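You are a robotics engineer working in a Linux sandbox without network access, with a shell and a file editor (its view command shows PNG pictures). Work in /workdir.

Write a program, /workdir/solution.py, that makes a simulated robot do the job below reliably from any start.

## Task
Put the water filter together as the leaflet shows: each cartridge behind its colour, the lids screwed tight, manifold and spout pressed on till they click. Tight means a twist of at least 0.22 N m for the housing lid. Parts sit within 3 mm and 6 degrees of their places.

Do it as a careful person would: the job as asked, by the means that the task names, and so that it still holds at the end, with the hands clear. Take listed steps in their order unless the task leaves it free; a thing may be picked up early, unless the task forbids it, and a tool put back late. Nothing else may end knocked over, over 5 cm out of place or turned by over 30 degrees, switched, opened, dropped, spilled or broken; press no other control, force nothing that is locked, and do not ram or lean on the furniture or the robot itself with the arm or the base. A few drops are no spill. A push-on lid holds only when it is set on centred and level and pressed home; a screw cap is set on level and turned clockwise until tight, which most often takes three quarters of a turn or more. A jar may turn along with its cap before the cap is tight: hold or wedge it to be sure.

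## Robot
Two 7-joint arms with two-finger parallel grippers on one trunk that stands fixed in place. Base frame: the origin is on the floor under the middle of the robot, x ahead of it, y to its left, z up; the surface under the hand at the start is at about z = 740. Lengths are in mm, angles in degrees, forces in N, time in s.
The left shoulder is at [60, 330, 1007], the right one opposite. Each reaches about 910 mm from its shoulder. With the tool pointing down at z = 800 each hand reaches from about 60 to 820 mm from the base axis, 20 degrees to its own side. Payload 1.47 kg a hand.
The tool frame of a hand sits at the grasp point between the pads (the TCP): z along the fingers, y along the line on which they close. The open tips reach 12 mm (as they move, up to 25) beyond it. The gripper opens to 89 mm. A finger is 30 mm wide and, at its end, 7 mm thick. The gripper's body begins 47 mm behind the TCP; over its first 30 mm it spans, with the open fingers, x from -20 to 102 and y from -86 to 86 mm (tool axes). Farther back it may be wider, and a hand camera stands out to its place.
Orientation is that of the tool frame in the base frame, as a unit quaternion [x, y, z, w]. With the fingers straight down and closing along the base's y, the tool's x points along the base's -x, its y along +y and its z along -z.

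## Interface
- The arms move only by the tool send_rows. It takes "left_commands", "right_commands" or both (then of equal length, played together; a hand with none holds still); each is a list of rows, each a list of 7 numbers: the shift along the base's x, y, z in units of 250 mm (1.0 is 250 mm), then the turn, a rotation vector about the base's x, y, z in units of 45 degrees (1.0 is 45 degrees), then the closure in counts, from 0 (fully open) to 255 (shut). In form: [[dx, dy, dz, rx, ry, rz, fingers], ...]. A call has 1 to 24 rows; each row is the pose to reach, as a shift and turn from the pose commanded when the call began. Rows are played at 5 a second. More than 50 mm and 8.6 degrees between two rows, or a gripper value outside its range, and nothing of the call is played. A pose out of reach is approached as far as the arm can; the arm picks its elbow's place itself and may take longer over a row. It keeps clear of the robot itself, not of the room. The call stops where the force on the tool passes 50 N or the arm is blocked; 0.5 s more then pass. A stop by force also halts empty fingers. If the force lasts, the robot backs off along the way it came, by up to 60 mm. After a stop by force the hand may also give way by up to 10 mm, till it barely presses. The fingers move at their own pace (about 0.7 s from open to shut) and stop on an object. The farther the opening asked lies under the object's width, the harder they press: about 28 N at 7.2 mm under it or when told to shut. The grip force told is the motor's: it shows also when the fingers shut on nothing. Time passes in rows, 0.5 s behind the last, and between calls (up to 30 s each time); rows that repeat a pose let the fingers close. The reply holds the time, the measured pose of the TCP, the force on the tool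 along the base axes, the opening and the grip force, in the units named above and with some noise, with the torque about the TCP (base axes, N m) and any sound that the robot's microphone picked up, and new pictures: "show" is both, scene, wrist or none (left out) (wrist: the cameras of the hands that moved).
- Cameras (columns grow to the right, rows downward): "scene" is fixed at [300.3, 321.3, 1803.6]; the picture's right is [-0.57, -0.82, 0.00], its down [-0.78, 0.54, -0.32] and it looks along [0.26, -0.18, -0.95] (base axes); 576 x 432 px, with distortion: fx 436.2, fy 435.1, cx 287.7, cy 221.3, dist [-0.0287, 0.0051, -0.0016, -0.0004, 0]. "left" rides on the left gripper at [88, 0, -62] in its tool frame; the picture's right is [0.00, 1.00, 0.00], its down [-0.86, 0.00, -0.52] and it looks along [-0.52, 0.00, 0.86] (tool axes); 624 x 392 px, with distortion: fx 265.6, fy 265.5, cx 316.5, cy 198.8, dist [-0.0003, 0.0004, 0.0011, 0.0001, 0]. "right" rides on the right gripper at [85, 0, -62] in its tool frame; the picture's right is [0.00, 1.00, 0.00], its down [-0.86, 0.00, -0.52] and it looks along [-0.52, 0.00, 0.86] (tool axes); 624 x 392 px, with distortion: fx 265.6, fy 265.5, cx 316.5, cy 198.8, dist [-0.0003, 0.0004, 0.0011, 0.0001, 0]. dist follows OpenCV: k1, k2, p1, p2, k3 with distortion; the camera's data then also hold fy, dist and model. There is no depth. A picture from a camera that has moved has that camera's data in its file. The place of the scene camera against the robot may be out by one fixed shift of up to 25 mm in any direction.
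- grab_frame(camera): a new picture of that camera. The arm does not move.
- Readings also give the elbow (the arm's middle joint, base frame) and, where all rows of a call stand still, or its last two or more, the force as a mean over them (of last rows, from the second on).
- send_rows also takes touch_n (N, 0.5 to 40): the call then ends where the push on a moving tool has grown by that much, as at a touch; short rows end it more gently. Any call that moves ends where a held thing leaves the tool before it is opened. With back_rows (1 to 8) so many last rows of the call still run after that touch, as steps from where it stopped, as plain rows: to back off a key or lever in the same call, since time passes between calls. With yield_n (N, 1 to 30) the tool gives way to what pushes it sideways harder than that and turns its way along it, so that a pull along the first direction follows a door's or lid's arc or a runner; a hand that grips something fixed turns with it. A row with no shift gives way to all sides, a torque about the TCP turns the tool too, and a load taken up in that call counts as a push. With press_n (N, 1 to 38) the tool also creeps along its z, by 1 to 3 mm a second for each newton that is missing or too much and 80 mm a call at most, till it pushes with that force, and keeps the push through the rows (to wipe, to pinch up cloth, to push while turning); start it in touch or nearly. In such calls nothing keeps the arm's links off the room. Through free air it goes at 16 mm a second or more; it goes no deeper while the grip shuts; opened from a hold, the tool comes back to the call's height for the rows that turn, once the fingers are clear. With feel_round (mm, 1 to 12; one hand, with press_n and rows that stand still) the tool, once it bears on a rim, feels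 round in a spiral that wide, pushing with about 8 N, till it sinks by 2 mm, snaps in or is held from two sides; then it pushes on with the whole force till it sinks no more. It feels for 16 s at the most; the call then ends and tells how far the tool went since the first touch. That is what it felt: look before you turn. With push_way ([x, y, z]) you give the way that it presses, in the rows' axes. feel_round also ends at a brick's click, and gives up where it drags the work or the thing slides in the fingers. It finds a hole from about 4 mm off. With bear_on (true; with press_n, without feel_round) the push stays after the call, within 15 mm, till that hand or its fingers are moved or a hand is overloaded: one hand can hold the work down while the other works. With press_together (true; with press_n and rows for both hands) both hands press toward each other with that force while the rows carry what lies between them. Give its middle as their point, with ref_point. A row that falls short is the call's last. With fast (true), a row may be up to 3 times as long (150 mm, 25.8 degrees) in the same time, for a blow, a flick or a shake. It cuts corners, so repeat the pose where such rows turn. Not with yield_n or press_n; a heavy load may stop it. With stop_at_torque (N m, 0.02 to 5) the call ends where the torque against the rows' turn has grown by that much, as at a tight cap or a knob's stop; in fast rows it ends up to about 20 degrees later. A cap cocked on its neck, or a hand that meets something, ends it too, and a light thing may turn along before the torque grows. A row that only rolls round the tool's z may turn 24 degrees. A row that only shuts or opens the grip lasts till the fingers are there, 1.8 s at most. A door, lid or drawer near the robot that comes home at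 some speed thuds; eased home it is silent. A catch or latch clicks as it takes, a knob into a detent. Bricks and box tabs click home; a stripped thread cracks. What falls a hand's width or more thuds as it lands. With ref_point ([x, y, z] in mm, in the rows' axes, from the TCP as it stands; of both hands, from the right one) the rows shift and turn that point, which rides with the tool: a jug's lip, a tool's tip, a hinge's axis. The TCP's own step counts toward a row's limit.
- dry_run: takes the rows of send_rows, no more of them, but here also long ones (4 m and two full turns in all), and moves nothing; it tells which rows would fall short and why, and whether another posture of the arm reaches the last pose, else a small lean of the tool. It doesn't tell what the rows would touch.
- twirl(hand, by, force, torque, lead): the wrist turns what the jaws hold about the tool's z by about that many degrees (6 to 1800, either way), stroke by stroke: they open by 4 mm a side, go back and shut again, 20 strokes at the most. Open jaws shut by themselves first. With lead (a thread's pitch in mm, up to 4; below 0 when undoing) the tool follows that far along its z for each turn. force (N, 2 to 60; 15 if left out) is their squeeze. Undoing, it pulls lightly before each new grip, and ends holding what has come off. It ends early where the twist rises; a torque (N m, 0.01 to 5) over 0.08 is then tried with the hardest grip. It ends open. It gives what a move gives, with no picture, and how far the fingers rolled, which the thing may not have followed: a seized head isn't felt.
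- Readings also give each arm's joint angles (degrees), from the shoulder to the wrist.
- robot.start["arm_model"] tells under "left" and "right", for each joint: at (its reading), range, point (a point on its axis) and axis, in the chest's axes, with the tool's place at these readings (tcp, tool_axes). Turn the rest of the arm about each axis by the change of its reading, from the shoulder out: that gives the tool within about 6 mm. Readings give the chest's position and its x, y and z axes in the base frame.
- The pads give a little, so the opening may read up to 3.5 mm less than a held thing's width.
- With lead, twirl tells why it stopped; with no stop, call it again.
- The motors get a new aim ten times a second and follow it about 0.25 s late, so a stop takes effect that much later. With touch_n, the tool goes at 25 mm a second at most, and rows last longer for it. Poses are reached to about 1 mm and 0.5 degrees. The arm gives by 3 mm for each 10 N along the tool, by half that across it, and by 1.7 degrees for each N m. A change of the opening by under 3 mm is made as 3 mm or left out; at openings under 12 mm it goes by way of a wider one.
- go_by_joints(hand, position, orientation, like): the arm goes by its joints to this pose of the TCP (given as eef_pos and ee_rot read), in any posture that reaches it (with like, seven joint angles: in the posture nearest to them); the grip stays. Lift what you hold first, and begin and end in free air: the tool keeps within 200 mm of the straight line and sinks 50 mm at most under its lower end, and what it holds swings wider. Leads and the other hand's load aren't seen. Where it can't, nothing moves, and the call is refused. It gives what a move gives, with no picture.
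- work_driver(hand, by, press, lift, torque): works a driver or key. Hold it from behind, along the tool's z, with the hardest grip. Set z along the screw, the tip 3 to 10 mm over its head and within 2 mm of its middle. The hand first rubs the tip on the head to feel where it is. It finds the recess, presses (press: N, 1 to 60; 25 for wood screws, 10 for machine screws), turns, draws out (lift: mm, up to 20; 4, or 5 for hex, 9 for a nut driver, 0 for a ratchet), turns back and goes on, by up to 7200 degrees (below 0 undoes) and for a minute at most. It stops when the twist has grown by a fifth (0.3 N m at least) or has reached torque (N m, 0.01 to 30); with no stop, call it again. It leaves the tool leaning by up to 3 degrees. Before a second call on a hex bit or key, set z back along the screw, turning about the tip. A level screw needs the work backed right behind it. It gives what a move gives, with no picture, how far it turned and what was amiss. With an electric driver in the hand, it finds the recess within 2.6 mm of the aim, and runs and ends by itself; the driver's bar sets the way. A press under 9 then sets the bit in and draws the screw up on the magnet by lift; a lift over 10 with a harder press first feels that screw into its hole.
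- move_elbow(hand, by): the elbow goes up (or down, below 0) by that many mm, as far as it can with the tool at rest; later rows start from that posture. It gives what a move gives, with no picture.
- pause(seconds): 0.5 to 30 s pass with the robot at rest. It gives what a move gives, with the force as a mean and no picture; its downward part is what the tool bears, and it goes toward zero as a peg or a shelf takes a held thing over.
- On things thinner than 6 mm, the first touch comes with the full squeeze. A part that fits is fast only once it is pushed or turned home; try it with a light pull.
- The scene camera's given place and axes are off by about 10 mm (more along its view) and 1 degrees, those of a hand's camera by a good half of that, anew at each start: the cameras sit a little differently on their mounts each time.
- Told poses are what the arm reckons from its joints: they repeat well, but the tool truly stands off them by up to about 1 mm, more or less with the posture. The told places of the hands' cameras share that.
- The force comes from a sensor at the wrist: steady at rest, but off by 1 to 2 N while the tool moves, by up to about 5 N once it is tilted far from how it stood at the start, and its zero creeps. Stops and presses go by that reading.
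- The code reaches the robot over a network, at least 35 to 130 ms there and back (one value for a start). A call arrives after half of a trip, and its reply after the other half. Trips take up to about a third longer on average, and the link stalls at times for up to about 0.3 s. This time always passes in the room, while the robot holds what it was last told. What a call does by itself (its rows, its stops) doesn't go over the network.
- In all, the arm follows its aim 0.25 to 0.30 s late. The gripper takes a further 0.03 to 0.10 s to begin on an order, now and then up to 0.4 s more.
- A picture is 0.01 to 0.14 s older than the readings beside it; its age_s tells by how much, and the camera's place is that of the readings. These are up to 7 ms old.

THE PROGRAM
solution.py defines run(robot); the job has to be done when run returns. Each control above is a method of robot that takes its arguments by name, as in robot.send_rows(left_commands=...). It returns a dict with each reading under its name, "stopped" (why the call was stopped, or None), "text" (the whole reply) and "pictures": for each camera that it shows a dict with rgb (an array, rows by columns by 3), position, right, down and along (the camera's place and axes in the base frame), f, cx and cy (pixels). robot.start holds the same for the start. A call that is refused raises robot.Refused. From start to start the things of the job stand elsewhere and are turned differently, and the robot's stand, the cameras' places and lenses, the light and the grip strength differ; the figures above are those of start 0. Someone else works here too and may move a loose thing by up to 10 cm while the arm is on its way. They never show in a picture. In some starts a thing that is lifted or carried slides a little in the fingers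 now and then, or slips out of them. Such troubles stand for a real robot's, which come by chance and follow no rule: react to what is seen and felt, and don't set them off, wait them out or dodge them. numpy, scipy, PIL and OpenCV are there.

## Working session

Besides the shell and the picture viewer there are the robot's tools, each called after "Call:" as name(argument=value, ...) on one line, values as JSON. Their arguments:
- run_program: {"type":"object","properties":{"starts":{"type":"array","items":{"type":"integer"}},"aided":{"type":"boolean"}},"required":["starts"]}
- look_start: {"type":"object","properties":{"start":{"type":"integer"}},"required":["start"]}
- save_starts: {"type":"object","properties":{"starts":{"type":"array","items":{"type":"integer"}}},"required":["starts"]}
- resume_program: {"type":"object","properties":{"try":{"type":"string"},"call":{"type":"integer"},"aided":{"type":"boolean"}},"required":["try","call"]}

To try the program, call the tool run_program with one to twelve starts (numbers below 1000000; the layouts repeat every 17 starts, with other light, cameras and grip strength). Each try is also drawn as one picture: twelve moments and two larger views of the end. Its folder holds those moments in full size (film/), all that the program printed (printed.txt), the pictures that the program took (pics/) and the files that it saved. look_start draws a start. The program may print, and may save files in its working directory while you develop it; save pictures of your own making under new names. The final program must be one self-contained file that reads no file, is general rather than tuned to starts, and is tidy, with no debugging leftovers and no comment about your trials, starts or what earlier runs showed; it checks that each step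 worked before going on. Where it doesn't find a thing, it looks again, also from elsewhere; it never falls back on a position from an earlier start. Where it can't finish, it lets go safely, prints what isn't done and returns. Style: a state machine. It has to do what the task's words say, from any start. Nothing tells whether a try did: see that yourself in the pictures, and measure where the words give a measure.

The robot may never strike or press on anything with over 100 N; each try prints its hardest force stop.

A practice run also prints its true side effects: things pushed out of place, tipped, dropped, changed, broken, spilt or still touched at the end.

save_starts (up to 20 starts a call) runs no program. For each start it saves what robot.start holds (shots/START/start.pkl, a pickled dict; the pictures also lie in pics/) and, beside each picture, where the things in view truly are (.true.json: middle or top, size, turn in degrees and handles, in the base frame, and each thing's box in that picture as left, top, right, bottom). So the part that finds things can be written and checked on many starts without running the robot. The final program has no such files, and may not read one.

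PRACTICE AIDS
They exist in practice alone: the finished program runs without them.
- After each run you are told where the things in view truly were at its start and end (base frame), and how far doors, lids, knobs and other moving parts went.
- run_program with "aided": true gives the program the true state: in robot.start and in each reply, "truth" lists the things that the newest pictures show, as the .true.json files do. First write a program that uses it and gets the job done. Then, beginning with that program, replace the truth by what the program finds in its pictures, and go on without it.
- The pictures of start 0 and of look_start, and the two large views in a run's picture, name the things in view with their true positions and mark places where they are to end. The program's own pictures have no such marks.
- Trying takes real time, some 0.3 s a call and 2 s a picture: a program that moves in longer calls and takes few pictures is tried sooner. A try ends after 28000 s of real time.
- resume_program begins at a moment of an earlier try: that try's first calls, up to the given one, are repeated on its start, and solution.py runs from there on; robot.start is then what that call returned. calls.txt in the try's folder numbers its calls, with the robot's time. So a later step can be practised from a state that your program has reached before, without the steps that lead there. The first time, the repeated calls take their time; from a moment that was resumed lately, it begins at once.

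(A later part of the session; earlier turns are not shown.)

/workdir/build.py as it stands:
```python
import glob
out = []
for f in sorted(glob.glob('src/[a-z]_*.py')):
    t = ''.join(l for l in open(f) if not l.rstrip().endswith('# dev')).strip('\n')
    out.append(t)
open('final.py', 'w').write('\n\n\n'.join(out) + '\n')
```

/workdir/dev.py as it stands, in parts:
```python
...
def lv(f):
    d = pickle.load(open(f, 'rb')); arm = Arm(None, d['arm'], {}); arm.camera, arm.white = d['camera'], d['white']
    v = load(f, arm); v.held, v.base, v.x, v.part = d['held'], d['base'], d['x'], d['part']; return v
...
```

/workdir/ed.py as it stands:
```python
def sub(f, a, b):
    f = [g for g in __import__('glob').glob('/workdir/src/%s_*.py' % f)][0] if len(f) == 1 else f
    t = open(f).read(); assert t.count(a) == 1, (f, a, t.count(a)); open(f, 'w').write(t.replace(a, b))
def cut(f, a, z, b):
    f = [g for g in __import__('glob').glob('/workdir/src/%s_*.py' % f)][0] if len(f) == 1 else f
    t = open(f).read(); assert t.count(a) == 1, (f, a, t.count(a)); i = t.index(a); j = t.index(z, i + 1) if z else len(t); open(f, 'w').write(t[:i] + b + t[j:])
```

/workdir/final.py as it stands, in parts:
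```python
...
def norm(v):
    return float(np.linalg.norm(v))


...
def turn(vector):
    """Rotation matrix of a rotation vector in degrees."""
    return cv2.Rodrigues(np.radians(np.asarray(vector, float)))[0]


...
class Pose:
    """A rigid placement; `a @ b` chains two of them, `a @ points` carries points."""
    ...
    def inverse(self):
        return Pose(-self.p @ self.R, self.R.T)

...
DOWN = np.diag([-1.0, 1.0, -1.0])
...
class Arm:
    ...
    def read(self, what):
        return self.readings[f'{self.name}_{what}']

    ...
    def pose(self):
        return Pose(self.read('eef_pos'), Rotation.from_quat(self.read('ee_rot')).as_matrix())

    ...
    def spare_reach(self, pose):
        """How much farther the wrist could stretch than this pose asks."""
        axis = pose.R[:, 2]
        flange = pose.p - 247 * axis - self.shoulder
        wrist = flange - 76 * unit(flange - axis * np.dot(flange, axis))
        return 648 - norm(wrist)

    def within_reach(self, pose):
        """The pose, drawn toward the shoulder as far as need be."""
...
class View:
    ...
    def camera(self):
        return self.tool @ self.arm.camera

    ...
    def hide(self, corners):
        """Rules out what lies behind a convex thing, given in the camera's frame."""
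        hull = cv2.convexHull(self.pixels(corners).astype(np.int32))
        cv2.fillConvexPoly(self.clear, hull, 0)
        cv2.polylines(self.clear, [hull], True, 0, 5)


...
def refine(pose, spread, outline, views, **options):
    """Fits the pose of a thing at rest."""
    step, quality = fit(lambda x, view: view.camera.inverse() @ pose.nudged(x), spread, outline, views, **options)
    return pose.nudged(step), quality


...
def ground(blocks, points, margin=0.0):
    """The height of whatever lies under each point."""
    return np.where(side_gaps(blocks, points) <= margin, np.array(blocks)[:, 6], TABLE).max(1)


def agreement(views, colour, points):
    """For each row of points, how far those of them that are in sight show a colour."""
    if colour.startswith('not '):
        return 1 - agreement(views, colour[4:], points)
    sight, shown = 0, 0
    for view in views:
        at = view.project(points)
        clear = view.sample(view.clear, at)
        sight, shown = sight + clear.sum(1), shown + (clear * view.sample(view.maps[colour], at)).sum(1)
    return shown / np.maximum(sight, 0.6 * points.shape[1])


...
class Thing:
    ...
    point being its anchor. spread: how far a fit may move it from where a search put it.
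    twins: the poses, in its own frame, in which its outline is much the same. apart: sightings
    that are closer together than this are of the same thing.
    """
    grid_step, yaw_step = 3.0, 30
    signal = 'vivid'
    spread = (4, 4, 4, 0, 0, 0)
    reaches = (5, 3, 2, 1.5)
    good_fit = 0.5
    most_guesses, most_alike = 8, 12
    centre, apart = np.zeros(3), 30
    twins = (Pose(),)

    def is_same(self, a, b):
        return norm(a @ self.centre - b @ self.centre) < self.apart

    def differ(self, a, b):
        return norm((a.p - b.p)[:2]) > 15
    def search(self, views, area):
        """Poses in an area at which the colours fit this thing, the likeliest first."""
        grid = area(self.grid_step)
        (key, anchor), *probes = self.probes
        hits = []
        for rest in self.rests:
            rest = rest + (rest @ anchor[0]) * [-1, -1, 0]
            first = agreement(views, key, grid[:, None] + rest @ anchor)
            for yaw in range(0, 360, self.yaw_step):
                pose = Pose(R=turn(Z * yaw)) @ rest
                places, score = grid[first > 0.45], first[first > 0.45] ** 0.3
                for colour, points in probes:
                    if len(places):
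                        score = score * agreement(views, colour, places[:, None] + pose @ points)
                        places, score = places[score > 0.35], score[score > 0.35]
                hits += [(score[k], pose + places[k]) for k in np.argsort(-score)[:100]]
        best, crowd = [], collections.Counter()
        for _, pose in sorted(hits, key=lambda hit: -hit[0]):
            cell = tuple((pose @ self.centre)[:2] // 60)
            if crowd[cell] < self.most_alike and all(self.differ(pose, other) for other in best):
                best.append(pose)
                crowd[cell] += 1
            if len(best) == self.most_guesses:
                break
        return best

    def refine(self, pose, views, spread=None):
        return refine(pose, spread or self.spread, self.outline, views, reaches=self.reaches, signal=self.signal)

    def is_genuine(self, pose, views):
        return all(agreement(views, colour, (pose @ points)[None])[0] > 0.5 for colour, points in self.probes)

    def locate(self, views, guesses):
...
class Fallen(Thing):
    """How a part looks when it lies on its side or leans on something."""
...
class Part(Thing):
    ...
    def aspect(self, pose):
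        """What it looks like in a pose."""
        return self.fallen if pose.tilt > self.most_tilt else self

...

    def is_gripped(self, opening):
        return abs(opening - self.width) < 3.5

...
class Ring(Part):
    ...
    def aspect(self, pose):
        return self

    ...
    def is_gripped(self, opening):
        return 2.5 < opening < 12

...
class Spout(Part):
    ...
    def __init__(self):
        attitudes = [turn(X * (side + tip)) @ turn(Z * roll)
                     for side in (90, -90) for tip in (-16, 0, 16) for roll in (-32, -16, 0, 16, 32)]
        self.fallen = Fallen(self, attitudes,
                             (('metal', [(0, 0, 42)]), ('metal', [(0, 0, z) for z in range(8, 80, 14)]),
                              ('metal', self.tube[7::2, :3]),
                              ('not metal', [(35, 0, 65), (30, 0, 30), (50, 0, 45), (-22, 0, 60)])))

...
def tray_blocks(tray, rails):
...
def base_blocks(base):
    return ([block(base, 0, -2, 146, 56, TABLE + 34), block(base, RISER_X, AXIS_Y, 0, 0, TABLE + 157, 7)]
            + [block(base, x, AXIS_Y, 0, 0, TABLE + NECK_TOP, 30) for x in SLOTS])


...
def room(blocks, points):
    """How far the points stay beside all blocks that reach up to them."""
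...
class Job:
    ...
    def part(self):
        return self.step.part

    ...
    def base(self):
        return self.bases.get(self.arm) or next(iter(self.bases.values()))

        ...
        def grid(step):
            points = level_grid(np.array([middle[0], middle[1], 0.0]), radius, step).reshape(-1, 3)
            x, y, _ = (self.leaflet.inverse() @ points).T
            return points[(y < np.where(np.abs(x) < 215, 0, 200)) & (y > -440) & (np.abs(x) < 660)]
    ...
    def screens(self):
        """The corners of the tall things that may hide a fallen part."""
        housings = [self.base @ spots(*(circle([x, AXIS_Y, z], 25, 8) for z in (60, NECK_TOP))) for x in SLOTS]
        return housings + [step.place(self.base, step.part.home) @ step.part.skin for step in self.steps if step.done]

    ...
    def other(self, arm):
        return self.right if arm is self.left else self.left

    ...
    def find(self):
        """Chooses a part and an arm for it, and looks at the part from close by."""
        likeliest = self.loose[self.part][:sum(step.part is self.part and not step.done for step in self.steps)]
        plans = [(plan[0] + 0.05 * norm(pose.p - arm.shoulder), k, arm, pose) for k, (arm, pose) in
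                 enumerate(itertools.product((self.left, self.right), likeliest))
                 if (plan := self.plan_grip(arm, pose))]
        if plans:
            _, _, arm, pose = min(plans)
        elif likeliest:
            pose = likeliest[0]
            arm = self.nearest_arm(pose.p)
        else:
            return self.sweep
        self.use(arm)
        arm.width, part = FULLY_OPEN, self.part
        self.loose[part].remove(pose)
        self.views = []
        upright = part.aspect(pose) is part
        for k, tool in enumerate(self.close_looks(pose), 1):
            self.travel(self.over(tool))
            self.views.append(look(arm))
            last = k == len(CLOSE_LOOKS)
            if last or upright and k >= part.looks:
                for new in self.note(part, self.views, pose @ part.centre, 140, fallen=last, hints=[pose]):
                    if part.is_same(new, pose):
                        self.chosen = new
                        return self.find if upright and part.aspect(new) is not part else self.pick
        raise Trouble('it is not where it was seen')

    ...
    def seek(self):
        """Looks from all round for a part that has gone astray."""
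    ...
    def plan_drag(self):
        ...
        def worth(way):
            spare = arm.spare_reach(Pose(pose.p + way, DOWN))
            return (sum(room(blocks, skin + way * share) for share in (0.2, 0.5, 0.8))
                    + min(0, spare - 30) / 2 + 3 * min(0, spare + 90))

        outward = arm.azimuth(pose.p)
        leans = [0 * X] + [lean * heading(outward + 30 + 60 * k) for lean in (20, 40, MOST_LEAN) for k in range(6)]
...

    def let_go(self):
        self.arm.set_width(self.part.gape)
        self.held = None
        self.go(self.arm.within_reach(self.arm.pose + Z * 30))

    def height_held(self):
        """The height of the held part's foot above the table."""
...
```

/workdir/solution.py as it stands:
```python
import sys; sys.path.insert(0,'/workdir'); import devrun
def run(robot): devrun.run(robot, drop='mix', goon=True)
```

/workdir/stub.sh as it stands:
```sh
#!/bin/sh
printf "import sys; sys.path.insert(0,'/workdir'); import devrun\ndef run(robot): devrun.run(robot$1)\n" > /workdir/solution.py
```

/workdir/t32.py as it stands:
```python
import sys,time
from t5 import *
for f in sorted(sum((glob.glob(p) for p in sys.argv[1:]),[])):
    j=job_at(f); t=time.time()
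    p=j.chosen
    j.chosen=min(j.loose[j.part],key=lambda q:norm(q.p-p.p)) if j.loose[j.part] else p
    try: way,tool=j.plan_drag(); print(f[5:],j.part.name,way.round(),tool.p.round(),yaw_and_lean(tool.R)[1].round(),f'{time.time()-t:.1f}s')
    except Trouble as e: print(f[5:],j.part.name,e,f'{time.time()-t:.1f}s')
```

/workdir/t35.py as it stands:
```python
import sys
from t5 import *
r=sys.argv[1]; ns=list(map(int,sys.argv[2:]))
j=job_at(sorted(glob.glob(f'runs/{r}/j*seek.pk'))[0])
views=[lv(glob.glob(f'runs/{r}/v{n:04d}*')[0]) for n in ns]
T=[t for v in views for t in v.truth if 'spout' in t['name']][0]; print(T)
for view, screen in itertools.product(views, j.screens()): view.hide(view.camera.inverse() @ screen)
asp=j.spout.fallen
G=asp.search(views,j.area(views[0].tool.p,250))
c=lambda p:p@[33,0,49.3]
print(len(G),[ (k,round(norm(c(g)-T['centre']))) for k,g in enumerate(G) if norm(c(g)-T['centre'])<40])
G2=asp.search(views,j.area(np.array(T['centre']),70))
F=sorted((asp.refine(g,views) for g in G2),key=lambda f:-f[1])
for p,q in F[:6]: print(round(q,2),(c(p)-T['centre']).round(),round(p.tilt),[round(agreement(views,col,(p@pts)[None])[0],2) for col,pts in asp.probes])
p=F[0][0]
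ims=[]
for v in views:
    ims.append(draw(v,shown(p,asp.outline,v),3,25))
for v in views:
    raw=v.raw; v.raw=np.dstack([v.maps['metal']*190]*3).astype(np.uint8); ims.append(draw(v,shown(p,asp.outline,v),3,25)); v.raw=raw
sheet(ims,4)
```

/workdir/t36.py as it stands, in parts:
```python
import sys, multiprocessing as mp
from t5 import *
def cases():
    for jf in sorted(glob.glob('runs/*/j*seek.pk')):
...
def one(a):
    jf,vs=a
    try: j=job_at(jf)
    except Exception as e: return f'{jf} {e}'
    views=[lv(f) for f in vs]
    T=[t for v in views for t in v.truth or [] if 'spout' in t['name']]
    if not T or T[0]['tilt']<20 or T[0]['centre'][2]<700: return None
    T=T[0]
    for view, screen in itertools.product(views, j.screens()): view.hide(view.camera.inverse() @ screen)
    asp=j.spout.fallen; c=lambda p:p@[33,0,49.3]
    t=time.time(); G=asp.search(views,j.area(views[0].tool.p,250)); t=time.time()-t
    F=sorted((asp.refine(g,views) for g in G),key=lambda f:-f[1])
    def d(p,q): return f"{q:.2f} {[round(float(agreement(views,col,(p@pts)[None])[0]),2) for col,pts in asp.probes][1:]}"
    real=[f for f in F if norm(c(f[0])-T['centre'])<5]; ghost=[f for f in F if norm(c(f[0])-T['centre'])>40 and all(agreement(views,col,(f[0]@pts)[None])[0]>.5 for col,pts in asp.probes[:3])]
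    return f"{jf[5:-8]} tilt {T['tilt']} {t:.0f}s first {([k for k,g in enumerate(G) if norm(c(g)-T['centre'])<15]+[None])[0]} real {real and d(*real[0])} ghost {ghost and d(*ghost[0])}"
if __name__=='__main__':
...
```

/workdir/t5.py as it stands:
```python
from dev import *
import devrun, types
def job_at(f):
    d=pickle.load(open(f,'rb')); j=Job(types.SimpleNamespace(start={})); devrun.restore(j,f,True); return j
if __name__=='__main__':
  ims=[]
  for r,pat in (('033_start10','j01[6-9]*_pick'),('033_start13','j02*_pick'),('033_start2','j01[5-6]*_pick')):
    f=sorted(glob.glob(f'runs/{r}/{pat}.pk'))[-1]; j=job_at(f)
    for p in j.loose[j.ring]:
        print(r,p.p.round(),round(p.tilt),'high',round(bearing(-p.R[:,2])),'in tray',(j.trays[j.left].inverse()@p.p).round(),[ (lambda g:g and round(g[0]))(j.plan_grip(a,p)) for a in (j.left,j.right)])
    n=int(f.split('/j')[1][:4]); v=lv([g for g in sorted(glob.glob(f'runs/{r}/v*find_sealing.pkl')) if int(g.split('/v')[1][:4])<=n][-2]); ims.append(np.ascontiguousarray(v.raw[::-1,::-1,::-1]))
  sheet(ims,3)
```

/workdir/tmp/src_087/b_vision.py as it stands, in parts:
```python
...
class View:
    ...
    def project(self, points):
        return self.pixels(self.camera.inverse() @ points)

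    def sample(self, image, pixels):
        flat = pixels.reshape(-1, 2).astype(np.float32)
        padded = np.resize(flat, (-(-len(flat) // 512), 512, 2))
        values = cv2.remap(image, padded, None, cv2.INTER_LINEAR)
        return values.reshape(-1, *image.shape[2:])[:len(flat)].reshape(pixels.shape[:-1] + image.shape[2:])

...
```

```bash
cd /workdir && python - <<'EOF'
t=open('t36.py').read()
t=t.replace('''    def d(p,q): return f"{q:.2f} {[round(float(agreement(views,col,(p@pts)[None])[0]),2) for col,pts in asp.probes][1:]}"''','''    blocks=base_blocks(j.base)+sum((tray_blocks(t,False) for t in j.trays.values()),[])
    def clr(p):
        b=j.spout.bulk; P=p@b[:,:3]; return np.min(P[:,2]-b[:,3]-ground(blocks,P,-3))
    def sat(p):
        pts=p@np.vstack([[(0,0,z) for z in range(8,50,6)],j.spout.tube[:,:3]]); S=[]
        for v in views:
            at=v.project(pts); ok=v.sample(v.clear,at)>.5; c=v.sample(v.rgb,at)[ok]; S+=list(c)
        S=np.array(S); return np.percentile((S.max(1)-S.min(1))/S.max(1),[50,75]).round(2), np.percentile(S.mean(1),[25,75]).round(2), len(S)
    def d(p,q): return f"{q:.2f} {[round(float(agreement(views,col,(p@pts)[None])[0]),2) for col,pts in asp.probes][1:]} clr {clr(p):.0f} {sat(p)} at {(j.base.inverse()@c(p)).round()}"''')
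t=t.replace("ghost {ghost and d(*ghost[0])}\"","\\n      ghost {ghost and d(*ghost[0])}\\n      ghost {[d(*g) for g in ghost if abs(clr(g[0]))<7][:1]}\"")
t=t.replace("from t5 import *","from t5 import *\nnp.set_printoptions(precision=2,suppress=True)")
open('t36.py','w').write(t)
EOF
OMP_NUM_THREADS=1 timeout 570 python t36.py | sed 's/array(//g; s/, dtype=float32)//g' | cut -c1-200; sed -n 78,100p src/b_vision.py
```

```text
037_start1/j0212 tilt 73 12s first 41 real 0.61 [0.93, 1.0, 0.75] clr 2 ([0.17, 0.18]), [77.66, 92.04]), 128) at [180. -38.  23.] 
      ghost 0.51 [0.97, 0.88, 1.0] clr 33 ([0.23, 0.23]), [64.37, 81.02]), 29) at [ 78. 218.  49.]
      ghost ['0.49 [0.87, 0.84, 0.8] clr -2 ([0.11, 0.16]), [ 36.8, 117.8]), 35) at [-59. -67.  21.]']
037_start12/j0186 tilt 93 9s first 2 real 0.64 [0.93, 0.95, 1.0] clr 7 ([0.09, 0.09]), [ 89.62, 105.43]), 128) at [242.  41.  16.] 
      ghost 0.54 [0.89, 0.83, 0.65] clr -56 ([0.06, 0.1 ]), [112.83, 150.3 ]), 34) at [ 30. -18.  65.]
      ghost ['0.49 [0.92, 0.51, 0.78] clr -2 ([0.05, 0.06]), [118.91, 151.67]), 21) at [-12. -19.  18.]']
039_start0/j0177 tilt 83 12s first 3 real 0.63 [0.95, 1.0, 0.75] clr 2 ([0.06, 0.06]), [ 86.65, 106.02]), 128) at [192.  44.  13.] 
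      ghost 0.62 [0.7, 0.68, 0.89] clr 38 ([0.08, 0.17]), [ 91.05, 108.36]), 31) at [-14. 214.  62.]
      ghost ['0.62 [0.83, 0.66, 1.0] clr 4 ([0.08, 0.09]), [102.61, 108.82]), 25) at [-23. 249.  26.]']
039_start16/j0186 tilt 85 10s first 69 real 0.62 [0.74, 0.92, 1.0] clr 3 ([0.18, 0.2 ]), [81.82, 90.59]), 128) at [198.  61.  18.] 
      ghost 0.50 [0.76, 0.55, 0.61] clr -80 ([0.11, 0.25]), [ 79.75, 109.28]), 18) at [-61. -25.  56.]
      ghost ['0.44 [0.62, 0.8, 0.77] clr -7 ([0.16, 0.17]), [117.11, 123.67]), 42) at [ 66. 252.   4.]']
039_start3/j0189 tilt 86 12s first 3 real 0.52 [1.0, 1.0, 0.84] clr 1 ([0.08, 0.1 ]), [ 90.1, 180.8]), 119) at [169. -10.  25.] 
      ghost 0.67 [0.75, 0.83, 0.92] clr 7 ([0.14, 0.15]), [105.3, 123.4]), 21) at [-82. 206.  28.]
      ghost ['0.67 [0.75, 0.83, 0.92] clr 7 ([0.14, 0.15]), [105.3, 123.4]), 21) at [-82. 206.  28.]']
049_start19/j0388 tilt 83 11s first 2 real 0.65 [0.8, 1.0, 0.75] clr -1 ([0.19, 0.21]), [78.99, 90.89]), 113) at [194.  -7.  11.] 
      ghost 0.49 [0.91, 0.75, 0.76] clr -8 ([0.16, 0.16]), [126.72, 146.88]), 40) at [ -9. -20.  12.]
      ghost ['0.47 [0.85, 0.55, 1.0] clr -2 ([0.17, 0.18]), [117.21, 152.27]), 39) at [-62. -75.  26.]']
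083_start85/j0216 tilt 66 8s first 3 real 0.56 [0.88, 1.0, 0.82] clr 1 ([0.1 , 0.12]), [ 91.22, 115.83]), 118) at [183.  18.  15.] 
      ghost 0.48 [0.83, 0.71, 1.0] clr -61 ([0.09, 0.2 ]), [117.01, 157.26]), 42) at [ 25. -18.  55.]
      ghost ['0.43 [0.67, 0.77, 0.76] clr 3 ([0.05, 0.06]), [138.67, 167.22]), 23) at [-21. -11.  23.]']
083_start86/j0219 tilt 52 8s first 41 real [] 
      ghost 0.62 [1.0, 0.83, 0.68] clr 8 ([0.04, 0.04]), [ 48.28, 100.04]), 25) at [-29. -58.  48.]
      ghost ['0.51 [0.94, 0.6, 0.95] clr -2 ([0.15, 0.23]), [ 92.76, 132.01]), 23) at [-37.  20.  16.]']
083_start88/j0195 tilt 93 8s first 2 real 0.69 [0.93, 0.98, 1.0] clr 4 ([0.22, 0.23]), [ 90.34, 103.27]), 128) at [281.  86.  14.] 
      ghost 0.68 [0.95, 0.58, 1.0] clr -68 ([0.25, 0.33]), [104.23, 125.77]), 25) at [ 40. -23.  60.]
      ghost ['0.59 [1.0, 0.66, 0.35] clr -2 ([0.2 , 0.23]), [107.42, 119.48]), 24) at [ 49. -87.  34.]']
083_start88/j0251 tilt 93 10s first 0 real 0.63 [1.0, 1.0, 1.0] clr 7 ([0.02, 0.04]), [121.06, 138.65]), 100) at [258. 114.  16.] 
      ghost 0.47 [0.76, 0.85, 0.75] clr 4 ([0.03, 0.03]), [144.11, 157.77]), 44) at [-107.  -20.   19.]
      ghost ['0.47 [0.76, 0.85, 0.75] clr 4 ([0.03, 0.03]), [144.11, 157.77]), 44) at [-107.  -20.   19.]']
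083_start93/j0209 tilt 93 11s first 1 real 0.56 [1.0, 0.99, 0.8] clr -2 ([0.21, 0.23]), [72.61, 81.91]), 118) at [143. -48.   7.] 
      ghost 0.48 [0.88, 0.56, 0.9] clr 2 ([0.21, 0.22]), [108.26, 110.17]), 23) at [-44. 271.  12.]
      ghost ['0.48 [0.88, 0.56, 0.9] clr 2 ([0.21, 0.22]), [108.26, 110.17]), 23) at [-44. 271.  12.]']
087_start112/j0222 tilt 93 19s first 3 real 0.64 [0.88, 0.99, 1.0] clr 7 ([0.09, 0.1 ]), [ 98.84, 112.77]), 96) at [290. -90.  16.] 
      ghost 0.76 [0.61, 1.0, 0.79] clr 11 ([0.1 , 0.11]), [ 33.67, 120.36]), 20) at [ 334. -194.   38.]
      ghost ['0.75 [1.0, 0.84, 0.58] clr -6 ([0.1 , 0.11]), [32.76, 33.74]), 18) at [ 330. -229.   31.]']
087_start116/j0198 tilt 90 12s first 0 real 0.64 [0.99, 0.96, 0.9] clr 6 ([0.21, 0.22]), [78.97, 88.25]), 126) at [190. -30.  21.] 
      ghost 0.54 [0.53, 0.56, 0.64] clr -94 ([0.13, 0.14]), [ 74.82, 154.47]), 42) at [-105.  -20.   20.]
      ghost ['0.49 [0.65, 0.85, 1.0] clr 1 ([0.14, 0.18]), [114.09, 138.3 ]), 51) at [-97. -19.  24.]']
087_start117/j0200 tilt 85 9s first 61 real 0.67 [0.77, 0.97, 1.0] clr 6 ([0.11, 0.12]), [ 88.17, 102.81]), 128) at [206.  76.  19.] 
      ghost 0.55 [0.93, 0.9, 0.74] clr -3 ([0.14, 0.15]), [111.93, 123.23]), 27) at [-43. 224.  15.]
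      ghost ['0.55 [0.93, 0.9, 0.74] clr -3 ([0.14, 0.15]), [111.93, 123.23]), 27) at [-43. 224.  15.]']
087_start118/j0214 tilt 94 13s first 114 real 0.69 [1.0, 0.99, 0.39] clr 7 ([0.11, 0.11]), [80.52, 95.93]), 125) at [162. -49.  24.] 
      ghost 0.51 [0.69, 0.67, 0.97] clr -91 ([0.11, 0.11]), [113.05, 129.18]), 38) at [-107.  -23.   18.]
      ghost ['0.50 [0.61, 0.72, 1.0] clr -6 ([0.1 , 0.11]), [114.93, 128.55]), 39) at [-88. -24.  19.]']
087_start83/j0247 tilt 58 11s first 43 real 0.57 [1.0, 0.95, 0.74] clr 0 ([0.1 , 0.11]), [105.67, 139.56]), 113) at [175.  15.  17.] 
      ghost 0.56 [0.97, 0.94, 0.48] clr 31 ([0.1 , 0.11]), [107.91, 133.51]), 29) at [-75. 235.  58.]
      ghost ['0.45 [0.9, 0.79, 0.94] clr -4 ([0.13, 0.18]), [108.6 , 136.27]), 38) at [-51. 225.  15.]']
087_start83/j0280 tilt 58 11s first 65 real 0.55 [1.0, 0.98, 0.86] clr -3 ([0.09, 0.11]), [ 90.1 , 159.93]), 113) at [174.  14.  13.] 
      ghost 0.54 [0.9, 0.84, 0.98] clr -45 ([0.04, 0.06]), [128.35, 172.85]), 42) at [ 21. -19.  62.]
      ghost ['0.53 [0.94, 0.88, 0.86] clr 2 ([0.11, 0.13]), [106.  , 126.01]), 20) at [-63. 217.  19.]']
087_start87/j0203 tilt 44 13s first None real [] 
      ghost 0.51 [0.76, 0.74, 0.87] clr 32 ([0.04, 0.07]), [121.2 , 131.45]), 23) at [-47. 216.  55.]
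      ghost ['0.51 [0.9, 0.67, 0.69] clr 1 ([0.06, 0.06]), [135.22, 141.17]), 46) at [-62. 228.  12.]']
        light = rgb[..., 1]
        r, b = np.log(rgb[..., 0] / light), np.log(rgb[..., 2] / light)
        tint = np.hypot(r + 0.02, b - 0.03)
        red = ramp(r + b, 0.2, 0.55) * ramp(rgb[..., 0], 0.1, 0.2)
        grey = np.log(light)
        return {'red': cv2.dilate(red, np.ones((3, 3))),
                'redness': (self.rgb / self.arm.white) @ np.float32([150, -250, 100]),
                'tealness': (self.rgb / self.arm.white) @ np.float32([-150, 150, 0]),
                'orange': ramp(-b, 0.25, 0.4) * ramp(r, 0.15, 0.25),
                'blue': ramp(b, 0.12, 0.25) * ramp(-r, 0.15, 0.3),
                'bluish': cv2.dilate(ramp(b, 0.06, 0.12) * ramp(b - r, 0.15, 0.3), np.ones((3, 3))),
                'teal': ramp(-r - np.abs(b), 0.06, 0.14),
                'white': ramp(-tint, -0.14, -0.09) * ramp(light, 0.36, 0.5),
                'black': ramp(-tint, -0.25, -0.15) * ramp(-light, -0.7, -0.58),
                'slate': cv2.dilate(cv2.blur(ramp(b - r, 0.02, 0.07) * ramp(-tint, -0.16, -0.11), (3, 3)),
                                    np.ones((5, 5))),
                'hole': ramp(cv2.dilate(grey, np.ones((9, 9))) - grey, 0.25, 0.6),
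                'metal': cv2.dilate(ramp(cv2.morphologyEx(grey, cv2.MORPH_GRADIENT, np.ones((5, 5))), 0.15, 0.35)
                                    * ramp(r, -0.12, -0.04) * ramp(-np.abs(b), -0.25, -0.15), np.ones((5, 5))),
                'vivid': (self.rgb / self.arm.white) @ np.float32([[80, 300, 0], [80, -300, -300], [80, 0, 300]]),
                'rgb': self.rgb}

    def hide(self, corners):
```

```bash
cd /workdir && cat > p6.py <<'EOF'
from ed import *
sub('d', '''def agreement(views, colour, points):
    """For each row of points, how far those of them that are in sight show a colour."""
    if colour.startswith('not '):
        return 1 - agreement(views, colour[4:], points)
''', '''def agreement(views, colour, points, least_views=0.6):
    """For each row of points, how far those of them that are in sight, in enough views, show a colour."""
    if colour.startswith('not '):
        return 1 - agreement(views, colour[4:], points)
''')
sub('d', "np.maximum(sight, 0.6 * points.shape[1])", "np.maximum(sight, least_views * points.shape[1])")
sub('d', "    good_fit = 0.5\n    most_guesses", "    good_fit, least_views = 0.5, 0.6\n    most_guesses")
sub('d', "agreement(views, key, grid[:, None] + rest @ anchor)", "agreement(views, key, grid[:, None] + rest @ anchor, self.least_views)")
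sub('d', "agreement(views, colour, places[:, None] + pose @ points)", "agreement(views, colour, places[:, None] + pose @ points, self.least_views)")
sub('d', '''        return all(agreement(views, colour, (pose @ points)[None])[0] > 0.5 for colour, points in self.probes)
''', '''        return all(agreement(views, colour, (pose @ points)[None], self.least_views)[0] > 0.5
                   for colour, points in self.probes)
''')
cut('d', '''        attitudes = [turn(X * (side + tip))''', '''    def is_gripped(self, opening):
        return 6.5''', '''        attitudes = [turn(X * side * tilt) @ turn(Z * roll)
                     for side in (1, -1) for tilt in range(42, 107, 16) for roll in range(-32, 33, 16)]
        around = [(35, 65), (30, 30), (50, 45), (-22, 60), (-24, 25), (-10, 105), (40, 112), (92, 80)]
        self.fallen = Fallen(self, attitudes,
                             (('metal', [(0, 0, 42)]), ('metal', [(0, 0, z) for z in range(8, 80, 14)]),
                              ('metal', self.tube[7::2, :3]), ('not metal', [(x, 0, z) for x, z in around])),
                             least_views=2.4)

''')
sub('f', '''        self.go(self.arm.within_reach(self.arm.pose + Z * 30))

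    def height_held''', '''        forward = self.arm.pose.R[:, 2]
        self.go(self.arm.within_reach(self.arm.pose + forward * 30 / forward[2]))

    def height_held''')
sub('f', '''    def let_go(self):
''', '''    def let_go(self):
        """Opens the fingers and draws them back along their length."""
''')
t=open('t36.py').read()
t=t.replace("(f[0]@pts)[None])[0]>.5 for col,pts in asp.probes[:3]","(f[0]@pts)[None],2.4)[0]>.5 for col,pts in asp.probes").replace("\\n      ghost {[d(*g) for g in ghost if abs(clr(g[0]))<7][:1]}","").replace(" {sat(p)}","").replace("\\n      ghost"," ghost").replace("(p@pts)[None])","(p@pts)[None],2.4)")
open('t36.py','w').write(t)
EOF
python p6.py; OMP_NUM_THREADS=1 timeout 570 python t36.py | cut -c1-200
```

```text
037_start1/j0212 tilt 73 17s first 0 real 0.61 [0.92, 1.0, 0.76] clr 3 at [180. -38.  22.]  ghost 0.49 [0.69, 0.57, 0.64] clr -3 at [-11. 213.  25.]
037_start12/j0186 tilt 93 12s first 0 real 0.64 [0.93, 0.95, 0.89] clr 7 at [242.  41.  16.]  ghost 0.41 [0.84, 0.6, 0.89] clr -10 at [-19. 224.  12.]
039_start0/j0177 tilt 83 16s first 0 real 0.69 [0.95, 1.0, 0.86] clr 1 at [192.  44.  12.]  ghost 0.56 [0.76, 0.64, 0.69] clr 31 at [105. 226.  73.]
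039_start16/j0186 tilt 85 12s first 1 real 0.62 [0.74, 0.92, 0.98] clr 3 at [198.  61.  18.]  ghost 0.38 [0.93, 0.8, 0.66] clr -5 at [100.  21.   6.]
039_start3/j0189 tilt 86 14s first 0 real 0.54 [1.0, 1.0, 0.79] clr 1 at [170. -10.  25.]  ghost 0.42 [0.83, 0.58, 0.81] clr -3 at [ 75. 230.  33.]
049_start19/j0388 tilt 83 14s first 0 real 0.64 [0.8, 1.0, 0.63] clr -1 at [194.  -7.  10.]  ghost 0.44 [1.0, 0.86, 0.64] clr 1 at [115. -23.  19.]
083_start85/j0216 tilt 66 12s first 0 real 0.61 [0.89, 1.0, 0.89] clr -1 at [182.  18.  13.]  ghost 0.38 [0.87, 0.52, 0.79] clr -6 at [ 76. -74.  38.]
083_start86/j0219 tilt 52 13s first 1 real 0.55 [1.0, 0.99, 0.65] clr -1 at [183. -14.  17.]  ghost 0.47 [0.97, 0.87, 0.69] clr -4 at [108. -20.  17.]
083_start88/j0195 tilt 93 10s first 0 real 0.69 [0.93, 0.98, 1.0] clr 4 at [281.  86.  14.]  ghost 0.50 [0.81, 0.69, 0.69] clr 16 at [116. -13.  31.]
083_start88/j0251 tilt 93 14s first 0 real 0.63 [1.0, 1.0, 1.0] clr 7 at [258. 114.  16.]  ghost 0.43 [0.77, 0.67, 0.75] clr 26 at [ 98. 203.  49.]
083_start93/j0209 tilt 93 14s first 0 real 0.62 [0.98, 0.97, 0.82] clr -2 at [143. -48.  10.]  ghost 0.39 [0.91, 0.62, 0.82] clr 7 at [137. 277.  40.]
087_start112/j0222 tilt 93 23s first 0 real 0.64 [0.88, 0.99, 1.0] clr 7 at [290. -90.  16.]  ghost 0.61 [0.89, 0.72, 0.86] clr 24 at [177. 182.  55.]
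087_start116/j0198 tilt 90 16s first 0 real 0.64 [0.99, 0.96, 0.89] clr 6 at [190. -30.  21.]  ghost 0.46 [0.65, 0.9, 0.92] clr -5 at [-107.  -80.   17.]
087_start117/j0200 tilt 85 11s first 0 real 0.69 [0.77, 0.96, 0.99] clr 5 at [206.  76.  19.]  ghost 0.43 [0.84, 0.77, 0.81] clr -10 at [98. 18.  7.]
087_start118/j0214 tilt 94 15s first 0 real 0.71 [1.0, 0.99, 0.67] clr 6 at [162. -49.  23.]  ghost 0.44 [0.96, 0.65, 0.72] clr -7 at [ 51. 238.  33.]
087_start83/j0247 tilt 58 10s first 0 real 0.56 [1.0, 0.96, 0.83] clr -0 at [175.  15.  14.]  ghost 0.50 [0.64, 0.56, 0.73] clr 8 at [ 34. 213.  56.]
087_start83/j0280 tilt 58 10s first 0 real 0.53 [1.0, 0.98, 0.75] clr -1 at [174.  14.  15.]  ghost 0.43 [0.88, 0.71, 0.65] clr -4 at [ 63. 240.  24.]
087_start87/j0203 tilt 44 15s first None real []  ghost 0.45 [0.64, 0.6, 0.56] clr 4 at [ -5. 221.  23.]
```

```bash
cd /workdir && cat > p7.py <<'EOF'
from ed import *
sub('d', '''        attitudes = [turn(X * side * tilt) @ turn(Z * roll)
                     for side in (1, -1) for tilt in range(42, 107, 16) for roll in range(-32, 33, 16)]
''', '''        attitudes = [turn(X * tilt) @ turn(Z * roll) for tilt in range(42, 107, 16) for roll in range(-210, 31, 15)
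                     if tilt < 60 or abs(roll + 90) > 50]
''')
sub('d', "least_views=2.4)", "least_views=2.4, most_guesses=60)")
EOF
python p7.py; OMP_NUM_THREADS=1 timeout 570 python t36.py | cut -c1-200 | sed 's/\[[^]]*\]//g'; python t35.py 087_start87 218 220 222 224
```

```text
037_start1/j0212 tilt 73 23s first 0 real 0.63  clr 2 at   ghost 0.47  clr -5 at 
037_start12/j0186 tilt 93 15s first 0 real 0.64  clr 7 at   ghost 0.44  clr -9 at 
039_start0/j0177 tilt 83 20s first 0 real 0.69  clr 1 at   ghost 0.52  clr -1 at 
039_start16/j0186 tilt 85 15s first 0 real 0.61  clr 3 at   ghost 0.39  clr -5 at 
039_start3/j0189 tilt 86 18s first 0 real 0.54  clr 1 at   ghost 0.44  clr 2 at 
049_start19/j0388 tilt 83 17s first 0 real 0.64  clr -1 at   ghost 0.39  clr -5 at 
083_start85/j0216 tilt 66 16s first 0 real 0.60  clr -1 at   ghost 0.36  clr 3 at 
083_start86/j0219 tilt 52 17s first 0 real 0.52  clr 0 at   ghost 0.48  clr -2 at 
083_start88/j0195 tilt 93 10s first 0 real 0.69  clr 4 at   ghost 0.48  clr -2 at 
083_start88/j0251 tilt 93 13s first 0 real 0.63  clr 7 at   ghost 0.45  clr -1 at 
083_start93/j0209 tilt 93 17s first 0 real 0.62  clr -2 at   ghost 0.38  clr 26 at 
087_start112/j0222 tilt 93 30s first 0 real 0.61  clr 6 at   ghost 0.60  clr 3 at 
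087_start116/j0198 tilt 90 23s first 0 real 0.64  clr 6 at   ghost 0.43  clr 8 at 
087_start117/j0200 tilt 85 13s first 0 real 0.69  clr 5 at   ghost 0.43  clr -9 at 
087_start118/j0214 tilt 94 20s first 1 real 0.71  clr 6 at   ghost 0.40  clr -1 at 
087_start83/j0247 tilt 58 15s first 0 real 0.57  clr -1 at   ghost 0.44  clr 1 at 
087_start83/j0280 tilt 58 15s first 0 real 0.50  clr -2 at   ghost 0.42  clr -13 at 
087_start87/j0203 tilt 44 17s first None real   ghost 0.41  clr 15 at 
{'name': 'swivel spout', 'centre': [460.0, -84.0, 756.0], 'size': [18.0, 84.0, 99.0], 'yaw': -127.0, 'tilt': 44, 'foot_top_z': [691.0, 821.0]}
60 [(0, 33), (3, 36), (5, 35), (6, 33), (7, 38), (14, 35), (18, 33), (20, 35), (23, 29), (32, 34), (39, 38)]
0.43 [10. 50.  5.] 90 [np.float32(0.79), np.float32(0.78), np.float32(0.83), np.float32(0.72)]
0.43 [10. 29.  2.] 96 [np.float32(1.0), np.float32(0.95), np.float32(0.9), np.float32(0.61)]
0.42 [ 9. 36. 14.] 54 [np.float32(0.85), np.float32(0.84), np.float32(0.94), np.float32(0.57)]
0.41 [ 6. 29.  4.] 113 [np.float32(1.0), np.float32(0.93), np.float32(0.96), np.float32(0.59)]
0.4 [18. 38. 35.] 54 [np.float32(1.0), np.float32(0.99), np.float32(0.63), np.float32(0.51)]
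0.39 [14. 42. 24.] 79 [np.float32(1.0), np.float32(1.0), np.float32(0.9), np.float32(0.68)]
```

```bash
cd /workdir && cat > t37.py <<'EOF'
import sys
from t5 import *
r='087_start87'; ns=[218,220,222,224]
j=job_at(sorted(glob.glob(f'runs/{r}/j*seek.pk'))[0])
views=[lv(glob.glob(f'runs/{r}/v{n:04d}*')[0]) for n in ns]
T=[t for v in views for t in v.truth if 'spout' in t['name']][0]
for view, screen in itertools.product(views, j.screens()): view.hide(view.camera.inverse() @ screen)
asp=j.spout.fallen; c=np.array([33,0,49.3]); F=[]
for az in range(0,360,15):
    R=turn(Z*az)@turn(X*44)
    for roll in range(0,360,15):
        Q=R@turn(Z*roll); p=Pose(np.array(T['centre'])-Q@c,Q)
        F.append((np.prod([agreement(views,col,(p@pts)[None],2.4)[0] for col,pts in asp.probes[1:3]]),az,roll,p))
F.sort(key=lambda f:-f[0])
for s,az,roll,p in F[:3]:
    p,q=asp.refine(p,views); print(round(s,2),az,roll,round(q,2),p.p.round(),round(p.tilt),[round(float(agreement(views,col,(p@pts)[None],2.4)[0]),2) for col,pts in asp.probes],(p@j.spout.skin)[:,2].min())
EOF
python t37.py
```

```text
1.0 210 285 0.4 [ 500. -130.  751.] 50 [1.0, 0.92, 1.0, 0.39] 738.5799558896884
0.99 225 270 0.49 [ 505. -122.  742.] 46 [1.0, 0.9, 1.0, 0.27] 736.6732053533881
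0.97 45 255 0.42 [428. -41. 746.] 43 [1.0, 1.0, 0.88, 0.29] 744.3558091985349
```

```bash
cd /workdir && cat > p8.py <<'EOF'
from ed import *
sub('d', '''        attitudes = [turn(X * tilt) @ turn(Z * roll) for tilt in range(42, 107, 16) for roll in range(-210, 31, 15)
                     if tilt < 60 or abs(roll + 90) > 50]
''', '''        attitudes = [turn(X * side * tilt) @ turn(Z * roll)
                     for side in (1, -1) for tilt in range(42, 107, 16) for roll in range(-32, 33, 16)]
''')
sub('f', '''        self.loose[part].remove(pose)
        self.views = []
        upright = part.aspect(pose) is part
''', '''        upright = part.aspect(pose) is part
        may_roll = 0 if upright else 80
        self.loose[part] = [other for other in self.loose[part] if norm(other.p - pose.p) > may_roll]
        self.views = []
''')
sub('f', '''            spare = arm.spare_reach(Pose(pose.p + way, DOWN))
            return (sum(room(blocks, skin + way * share) for share in (0.2, 0.5, 0.8))
                    + min(0, spare - 30) / 2 + 3 * min(0, spare + 90))
''', '''            spare = arm.spare_reach(Pose(pose.p + way, DOWN))
            short_of_table_edge = way[0] + max(0, pose.p[0] - self.base.p[0] + 130)
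            return (sum(room(blocks, skin + way * share) for share in (0.2, 0.5, 0.8))
                    + min(0, spare - 30) / 2 + 3 * min(0, spare + 90) + 2 * min(0, short_of_table_edge))
''')
EOF
python p8.py; python t32.py 'runs/087_start*/j*drag.pk' 'runs/083_start9*/j*drag.pk'; python build.py; awk 'length>120' final.py; sed -n '/DROPPED at \[614.4/,$p' runs/087_start117/log.txt | grep -E "^#|tool|left \[|right \[" | cut -c1-150 | tail -22
```

```text
083_start92/j0227_drag.pk lid [-43.  25.   0.] [500.  93. 814.] [ 0. -0.  0.] 1.0s
083_start93/j0239_drag.pk spout [-50.   0.   0.] [522. -34. 776.] [ 0. -0.  0.] 3.8s
087_start114/j0274_drag.pk orange cartridge [ 0. 50.  0.] [776. 330. 802.] [-35. -20.   0.] 2.3s
087_start120/j0234_drag.pk lid [ 35. -35.   0.] [661.  11. 819.] [40. -1.  0.] 0.5s
087_start120/j0253_drag.pk lid [ 25. -43.   0.] [671.  13. 814.] [ 0. -0.  0.] 0.6s
087_start120/j0275_drag.pk lid [-13.  48.   0.] [695. -61. 818.] [-20.   0.   0.] 0.5s
087_start92/j0192_drag.pk lid [ -0. -50.   0.] [441. 131. 821.] [ 9. 18. -0.] 1.1s
087_start92/j0212_drag.pk lid [ -0. -50.   0.] [431. 120. 817.] [ 0. -0.  0.] 1.1s
#595 1704s recover [spout]
#597 1708s find [spout]
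   left [641.7 -68.2 753.4] err [-0.3 -0.8  0.7] tilt 84.9/85
#605 1728s pick [spout]
   TROUBLE the fingers met something on their way down left [663.6   6.3 811.6] 32.4
#617 1768s recover [spout]
#619 1771s find [spout]
   #621 posture right [91.3, -27.0, -74.3, 102.8, -26.2, 85.7, -99.0]
   right [642.3 -67.5 753.4] err [-0.1 -0.3  1.1] tilt 84.3/85
#630 1799s pick [spout]
   tool [644.4 -37.6 773. ] lean [0. 0. 0.] twist 121 opening 18.0 held [-29.3   0.   19.1]
#644 1836s align [spout]
#644 1836s put_down [spout]
#650 1850s find [spout]
   right [586.4   2.1 758.5] err [-0.6 -0.9  0.8] tilt 93.7/92
#659 1872s pick [spout]
   tool [605.3 -37.1 773.3] lean [50.5 24.3 -0. ] twist 93 opening 18.0 held [11.3  0.  44.2]
#671 1905s align [spout]
#679 1919s set_on [spout]
#682 1926s press [spout]
#692 1937s check [spout]
#697 1950s finish [spout]
```

```bash
cd /workdir && ls runs/087_start116/j02[2-5]* runs/087_start118/j021* runs/083_start86/j021*; ./stub.sh ", resume='087_start118', skip=(0,1,2,3,4,5)"
```

```text
runs/083_start86/j0211_align.pk
runs/083_start86/j0214_recover.pk
runs/083_start86/j0219_seek.pk
runs/087_start116/j0228_pick.pk
runs/087_start116/j0242_align.pk
runs/087_start116/j0252_set_on.pk
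runs/087_start116/j0257_press.pk
runs/087_start118/j0212_recover.pk
runs/087_start118/j0214_seek.pk
```

Call:
resume_program(try="087_start118", call=214, aided=true)

```text
start 118: the program ran to its end; ended at 863 s after 124 calls; force stops 0; side effects: none; picture: runs/088_start118/film.png
truly, at the start (base frame, mm): water filter base middle [497.0, 112.0, 817.0], turned -90.0 degrees; sediment cartridge middle [595.0, 410.0, 796.0], turned -90.0 degrees; sealing ring middle [490.0, 570.0, 751.0], turned -61.0 degrees; carbon cartridge middle [614.0, 305.0, 796.0], turned 123.0 degrees; sealing ring middle [444.0, 413.0, 754.0], turned -129.0 degrees; mineral cartridge middle [614.0, 461.0, 796.0], turned -96.0 degrees; sealing ring middle [623.0, 180.0, 742.0], turned 117.0 degrees; housing lid middle [455.0, -105.0, 772.0], turned -92.0 degrees; housing lid middle [453.0, -188.0, 772.0], turned -92.0 degrees; housing lid middle [451.0, -271.0, 772.0], turned -92.0 degrees; pipe manifold middle [543.0, -191.0, 767.0], turned -92.0 degrees; swivel spout middle [618.0, -189.0, 795.0], turned 179.0 degrees; filter lid tray middle [528.0, -190.0, 758.0], turned -92.0 degrees; cartridge tray middle [535.0, 410.0, 748.0], turned -90.0 degrees
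truly, at the end (base frame, mm): water filter base middle [496.0, 112.0, 817.0], turned -91.0 degrees; sediment cartridge middle [595.0, 410.0, 796.0], turned -90.0 degrees; sealing ring middle [490.0, 570.0, 751.0], turned -61.0 degrees; carbon cartridge middle [614.0, 305.0, 796.0], turned 123.0 degrees; sealing ring middle [444.0, 413.0, 754.0], turned -129.0 degrees; mineral cartridge middle [614.0, 461.0, 796.0], turned -96.0 degrees; sealing ring middle [623.0, 180.0, 742.0], turned 117.0 degrees; housing lid middle [503.0, 47.0, 866.0], turned 88.0 degrees; housing lid middle [505.0, 132.0, 866.0], turned 82.0 degrees; housing lid middle [507.0, 217.0, 866.0], turned 139.0 degrees; pipe manifold middle [504.0, 102.0, 902.0], turned -92.0 degrees; swivel spout middle [468.0, -12.0, 959.0], turned -92.0 degrees; cartridge tray middle [535.0, 410.0, 748.0], turned -90.0 degrees
```

```bash
cd /workdir && cut -c1-170 runs/088_start118/log.txt | head -50; ./stub.sh ", resume='087_start116', skip=(0,1,2,3,4,5)"
```

```text
resume /workdir/runs/087_start118/j0214_seek.pk 0.6145051915102515
#0 0s seek [spout]
   loose [([502.0, -63.0, 760.0], 95, 'err [-0.2 -0.4  1.7] tilt 95.0/94')]
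#21 571s find [spout]
   right [502.2 -63.4 759.1] err [-0.1  0.   2.3] tilt 92.9/94
#30 611s pick [spout]
#30 611s drag [spout]
       31 [447.5, -127.5, 887.3] [-0.6, -0.1, 0.5] 0.0 [33.7, -0.1, -5.9, 131.1, -0.4, 49.0, 107.6] 
       32 [422.3, -87.1, 864.7] [-0.9, 0.0, 0.7] 0.0 [35.7, 2.0, -1.8, 132.8, 0.1, 45.2, 62.7] 
       33 [422.8, -86.9, 818.7] [-0.9, 0.2, 0.6] 0.0 [41.5, 7.7, -7.7, 134.9, 1.8, 37.5, 61.5] 
       34 [422.7, -87.4, 783.2] [-0.5, -0.4, 1.6] 0.0 [40.9, 12.7, -7.0, 135.9, 3.1, 31.5, 60.5] stopped in row 21 (right hand): the force on the t
       35 [422.6, -87.5, 783.2] [-0.4, -0.6, 1.4] 0.0 [40.9, 12.7, -7.0, 135.9, 3.1, 31.5, 60.5] stopped in row 3 (right hand): the force on the to
       36 [472.0, -87.9, 782.1] [-3.3, -0.4, 4.3] 0.0 [37.7, 19.0, -7.3, 126.6, 4.4, 34.7, 56.3] 
       37 [472.1, -88.4, 816.1] [-0.8, -0.1, 0.6] 0.0 [38.0, 14.5, -7.8, 126.1, 3.1, 39.5, 57.1] 
       38 [472.4, -86.7, 817.3] [-0.5, 0.0, 1.0] 0.0 [38.1, 14.6, -7.7, 125.7, 3.1, 39.8, 57.3] 
       39 [472.0, -88.3, 816.9] [-0.6, -0.2, 0.4] 0.0 [37.6, 14.5, -7.5, 126.0, 3.8, 39.8, 56.0] 
       40 [471.9, -88.2, 816.8] [-0.7, -0.1, 0.3] 0.0 [38.1, 14.7, -7.8, 125.5, 3.1, 40.5, 57.5] 
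#40 647s find [spout]
   right [528.6 -62.9 762.4] err [ 0.2 -0.3  2.3] tilt 96.7/98
#49 670s pick [spout]
#49 670s drag [spout]
       50 [471.4, -126.3, 888.1] [-0.5, 0.2, 0.7] 0.0 [48.7, 3.9, -22.7, 126.5, 2.2, 49.9, 104.4] 
       51 [453.6, -84.8, 902.5] [-0.8, -0.1, 0.7] 0.0 [51.5, 3.4, -19.8, 124.4, 1.5, 52.4, 121.1] 
       52 [453.6, -86.3, 816.6] [-0.8, -0.1, 0.6] 0.0 [54.2, 13.0, -22.6, 129.3, 8.0, 38.9, 116.1] 
       53 [453.7, -85.4, 780.6] [-0.6, -0.2, 1.3] 0.0 [52.9, 18.1, -20.7, 129.8, 11.6, 33.6, 113.7] stopped in row 21 (right hand): the force on the t
       54 [453.6, -85.4, 780.6] [-0.6, -0.3, 1.0] 0.0 [52.9, 18.1, -20.7, 129.8, 11.5, 33.6, 113.7] stopped in row 3 (right hand): the force on the to
       55 [406.5, -98.6, 780.3] [0.8, -0.5, 3.0] 0.0 [56.4, 11.1, -21.8, 139.7, 7.2, 30.4, 119.1] 
       56 [405.1, -98.4, 813.6] [-0.3, 0.2, 0.6] 0.0 [57.2, 5.6, -23.0, 139.2, 3.0, 36.1, 122.0] 
       57 [407.1, -98.6, 816.2] [-0.8, 0.3, 0.6] 0.0 [57.0, 5.3, -23.1, 139.1, 2.7, 36.0, 122.1] 
       58 [406.9, -97.7, 815.2] [-0.6, -0.1, 0.6] 0.0 [57.1, 5.5, -23.0, 139.1, 2.8, 35.9, 122.2] 
       59 [406.1, -99.6, 815.2] [-0.9, 0.0, 0.7] 0.0 [57.0, 5.2, -23.1, 139.4, 2.7, 35.8, 122.7] 
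#59 706s find [spout]
   right [508.5 -97.9 754.7] err [-0.2 -0.1  0.4] tilt 87.7/90
#68 730s pick [spout]
   TROUBLE it is not where it was seen right [ 465.2 -103.2  807.6] 88.7
   > spout: it is not where it was seen
#72 754s recover [spout]
#74 758s find [spout]
   #76 posture right [116.7, -30.5, -74.3, 138.7, -36.0, 56.4, -124.2]
   right [508.9 -97.6 756.5] err [-0.2 -0.3  1.8] tilt 89.5/90
#83 780s pick [spout]
   tool [ 465.9 -102.8  773.4] lean [  7.1 -55.5   0. ] twist 202 opening 18.0 held [10.4 -0.  46.1]
#97 815s align [spout]
#106 835s set_on [spout]
   foot [-0.3  0.6 10.6]
#109 842s feel_in [spout]
       110 [500.0, 4.8, 954.2] [-0.8, 1.1, 1.3] 18.0 [85.4, 55.8, -67.8, 69.6, 17.7, 96.3, -70.6] stopped in row 3 (right hand): it sank and bears a
   felt {'stopped': 'stopped in row 3 (right hand): it sank and bears again, or is held from two sides; the commanded pose is now the measured one', 'time': 844.1, 'the r
   #110 send_rows stopped: stopped in row 3 (right hand): it sank and bears again, or is held from two sides; the commanded pose is now t 
   foot [-0.2  0.7  0.4]
```

Call:
resume_program(try="087_start116", call=242, aided=true)

```text
start 116: the program ran to its end; ended at 654 s after 25 calls; force stops 0; side effects: none; picture: runs/089_start116/film.png
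truly, at the start (base frame, mm): water filter base middle [526.0, 10.0, 817.0], turned -88.0 degrees; sediment cartridge middle [577.0, 308.0, 796.0], turned 31.0 degrees; sealing ring middle [390.0, 373.0, 754.0], turned 84.0 degrees; carbon cartridge middle [595.0, 227.0, 796.0], turned -90.0 degrees; sealing ring middle [469.0, 356.0, 755.0], turned -157.0 degrees; mineral cartridge middle [525.0, 527.0, 790.0], turned -96.0 degrees; sealing ring middle [390.0, 134.0, 742.0], turned 137.0 degrees; housing lid middle [450.0, -222.0, 772.0], turned -94.0 degrees; housing lid middle [443.0, -305.0, 772.0], turned -94.0 degrees; housing lid middle [450.0, -392.0, 772.0], turned 81.0 degrees; pipe manifold middle [533.0, -312.0, 767.0], turned -94.0 degrees; swivel spout middle [608.0, -314.0, 795.0], turned 176.0 degrees; filter lid tray middle [518.0, -311.0, 758.0], turned -94.0 degrees; cartridge tray middle [535.0, 310.0, 748.0], turned -90.0 degrees
truly, at the end (base frame, mm): water filter base middle [526.0, 10.0, 817.0], turned -89.0 degrees; sediment cartridge middle [577.0, 308.0, 796.0], turned 31.0 degrees; sealing ring middle [390.0, 373.0, 754.0], turned 84.0 degrees; carbon cartridge middle [595.0, 227.0, 796.0], turned -90.0 degrees; sealing ring middle [469.0, 356.0, 755.0], turned -157.0 degrees; mineral cartridge middle [525.0, 527.0, 790.0], turned -96.0 degrees; sealing ring middle [390.0, 134.0, 742.0], turned 137.0 degrees; housing lid middle [536.0, -55.0, 866.0], turned 97.0 degrees; housing lid middle [533.0, 115.0, 866.0], turned 136.0 degrees; housing lid middle [535.0, 30.0, 866.0], turned -58.0 degrees; pipe manifold middle [535.0, 0.0, 902.0], turned -89.0 degrees; swivel spout middle [503.0, -115.0, 959.0], turned -91.0 degrees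; filter lid tray middle [518.0, -311.0, 758.0], turned -94.0 degrees; cartridge tray middle [535.0, 310.0, 748.0], turned -90.0 degrees
```

```bash
cd /workdir && cut -c1-170 runs/089_start116/log.txt | head -30
```

```text
resume /workdir/runs/087_start116/j0242_align.pk 0.3968118785068224
#0 0s align [spout]
#10 631s set_on [spout]
   foot [ 0.3 -0.2  1.8]
#14 639s press [spout]
   #17 heard snap ([-0.5, 0.5, -0.6], [0.5, -1.7, 9.5])
#20 645s check [spout]
   q 0.48 off [ 0.1 -1.9  1.6] err [ 0.6 -0.3  0.7] tilt 1.2/0 high 188
#24 651s finish [spout]
   > The water filter is put together.
```

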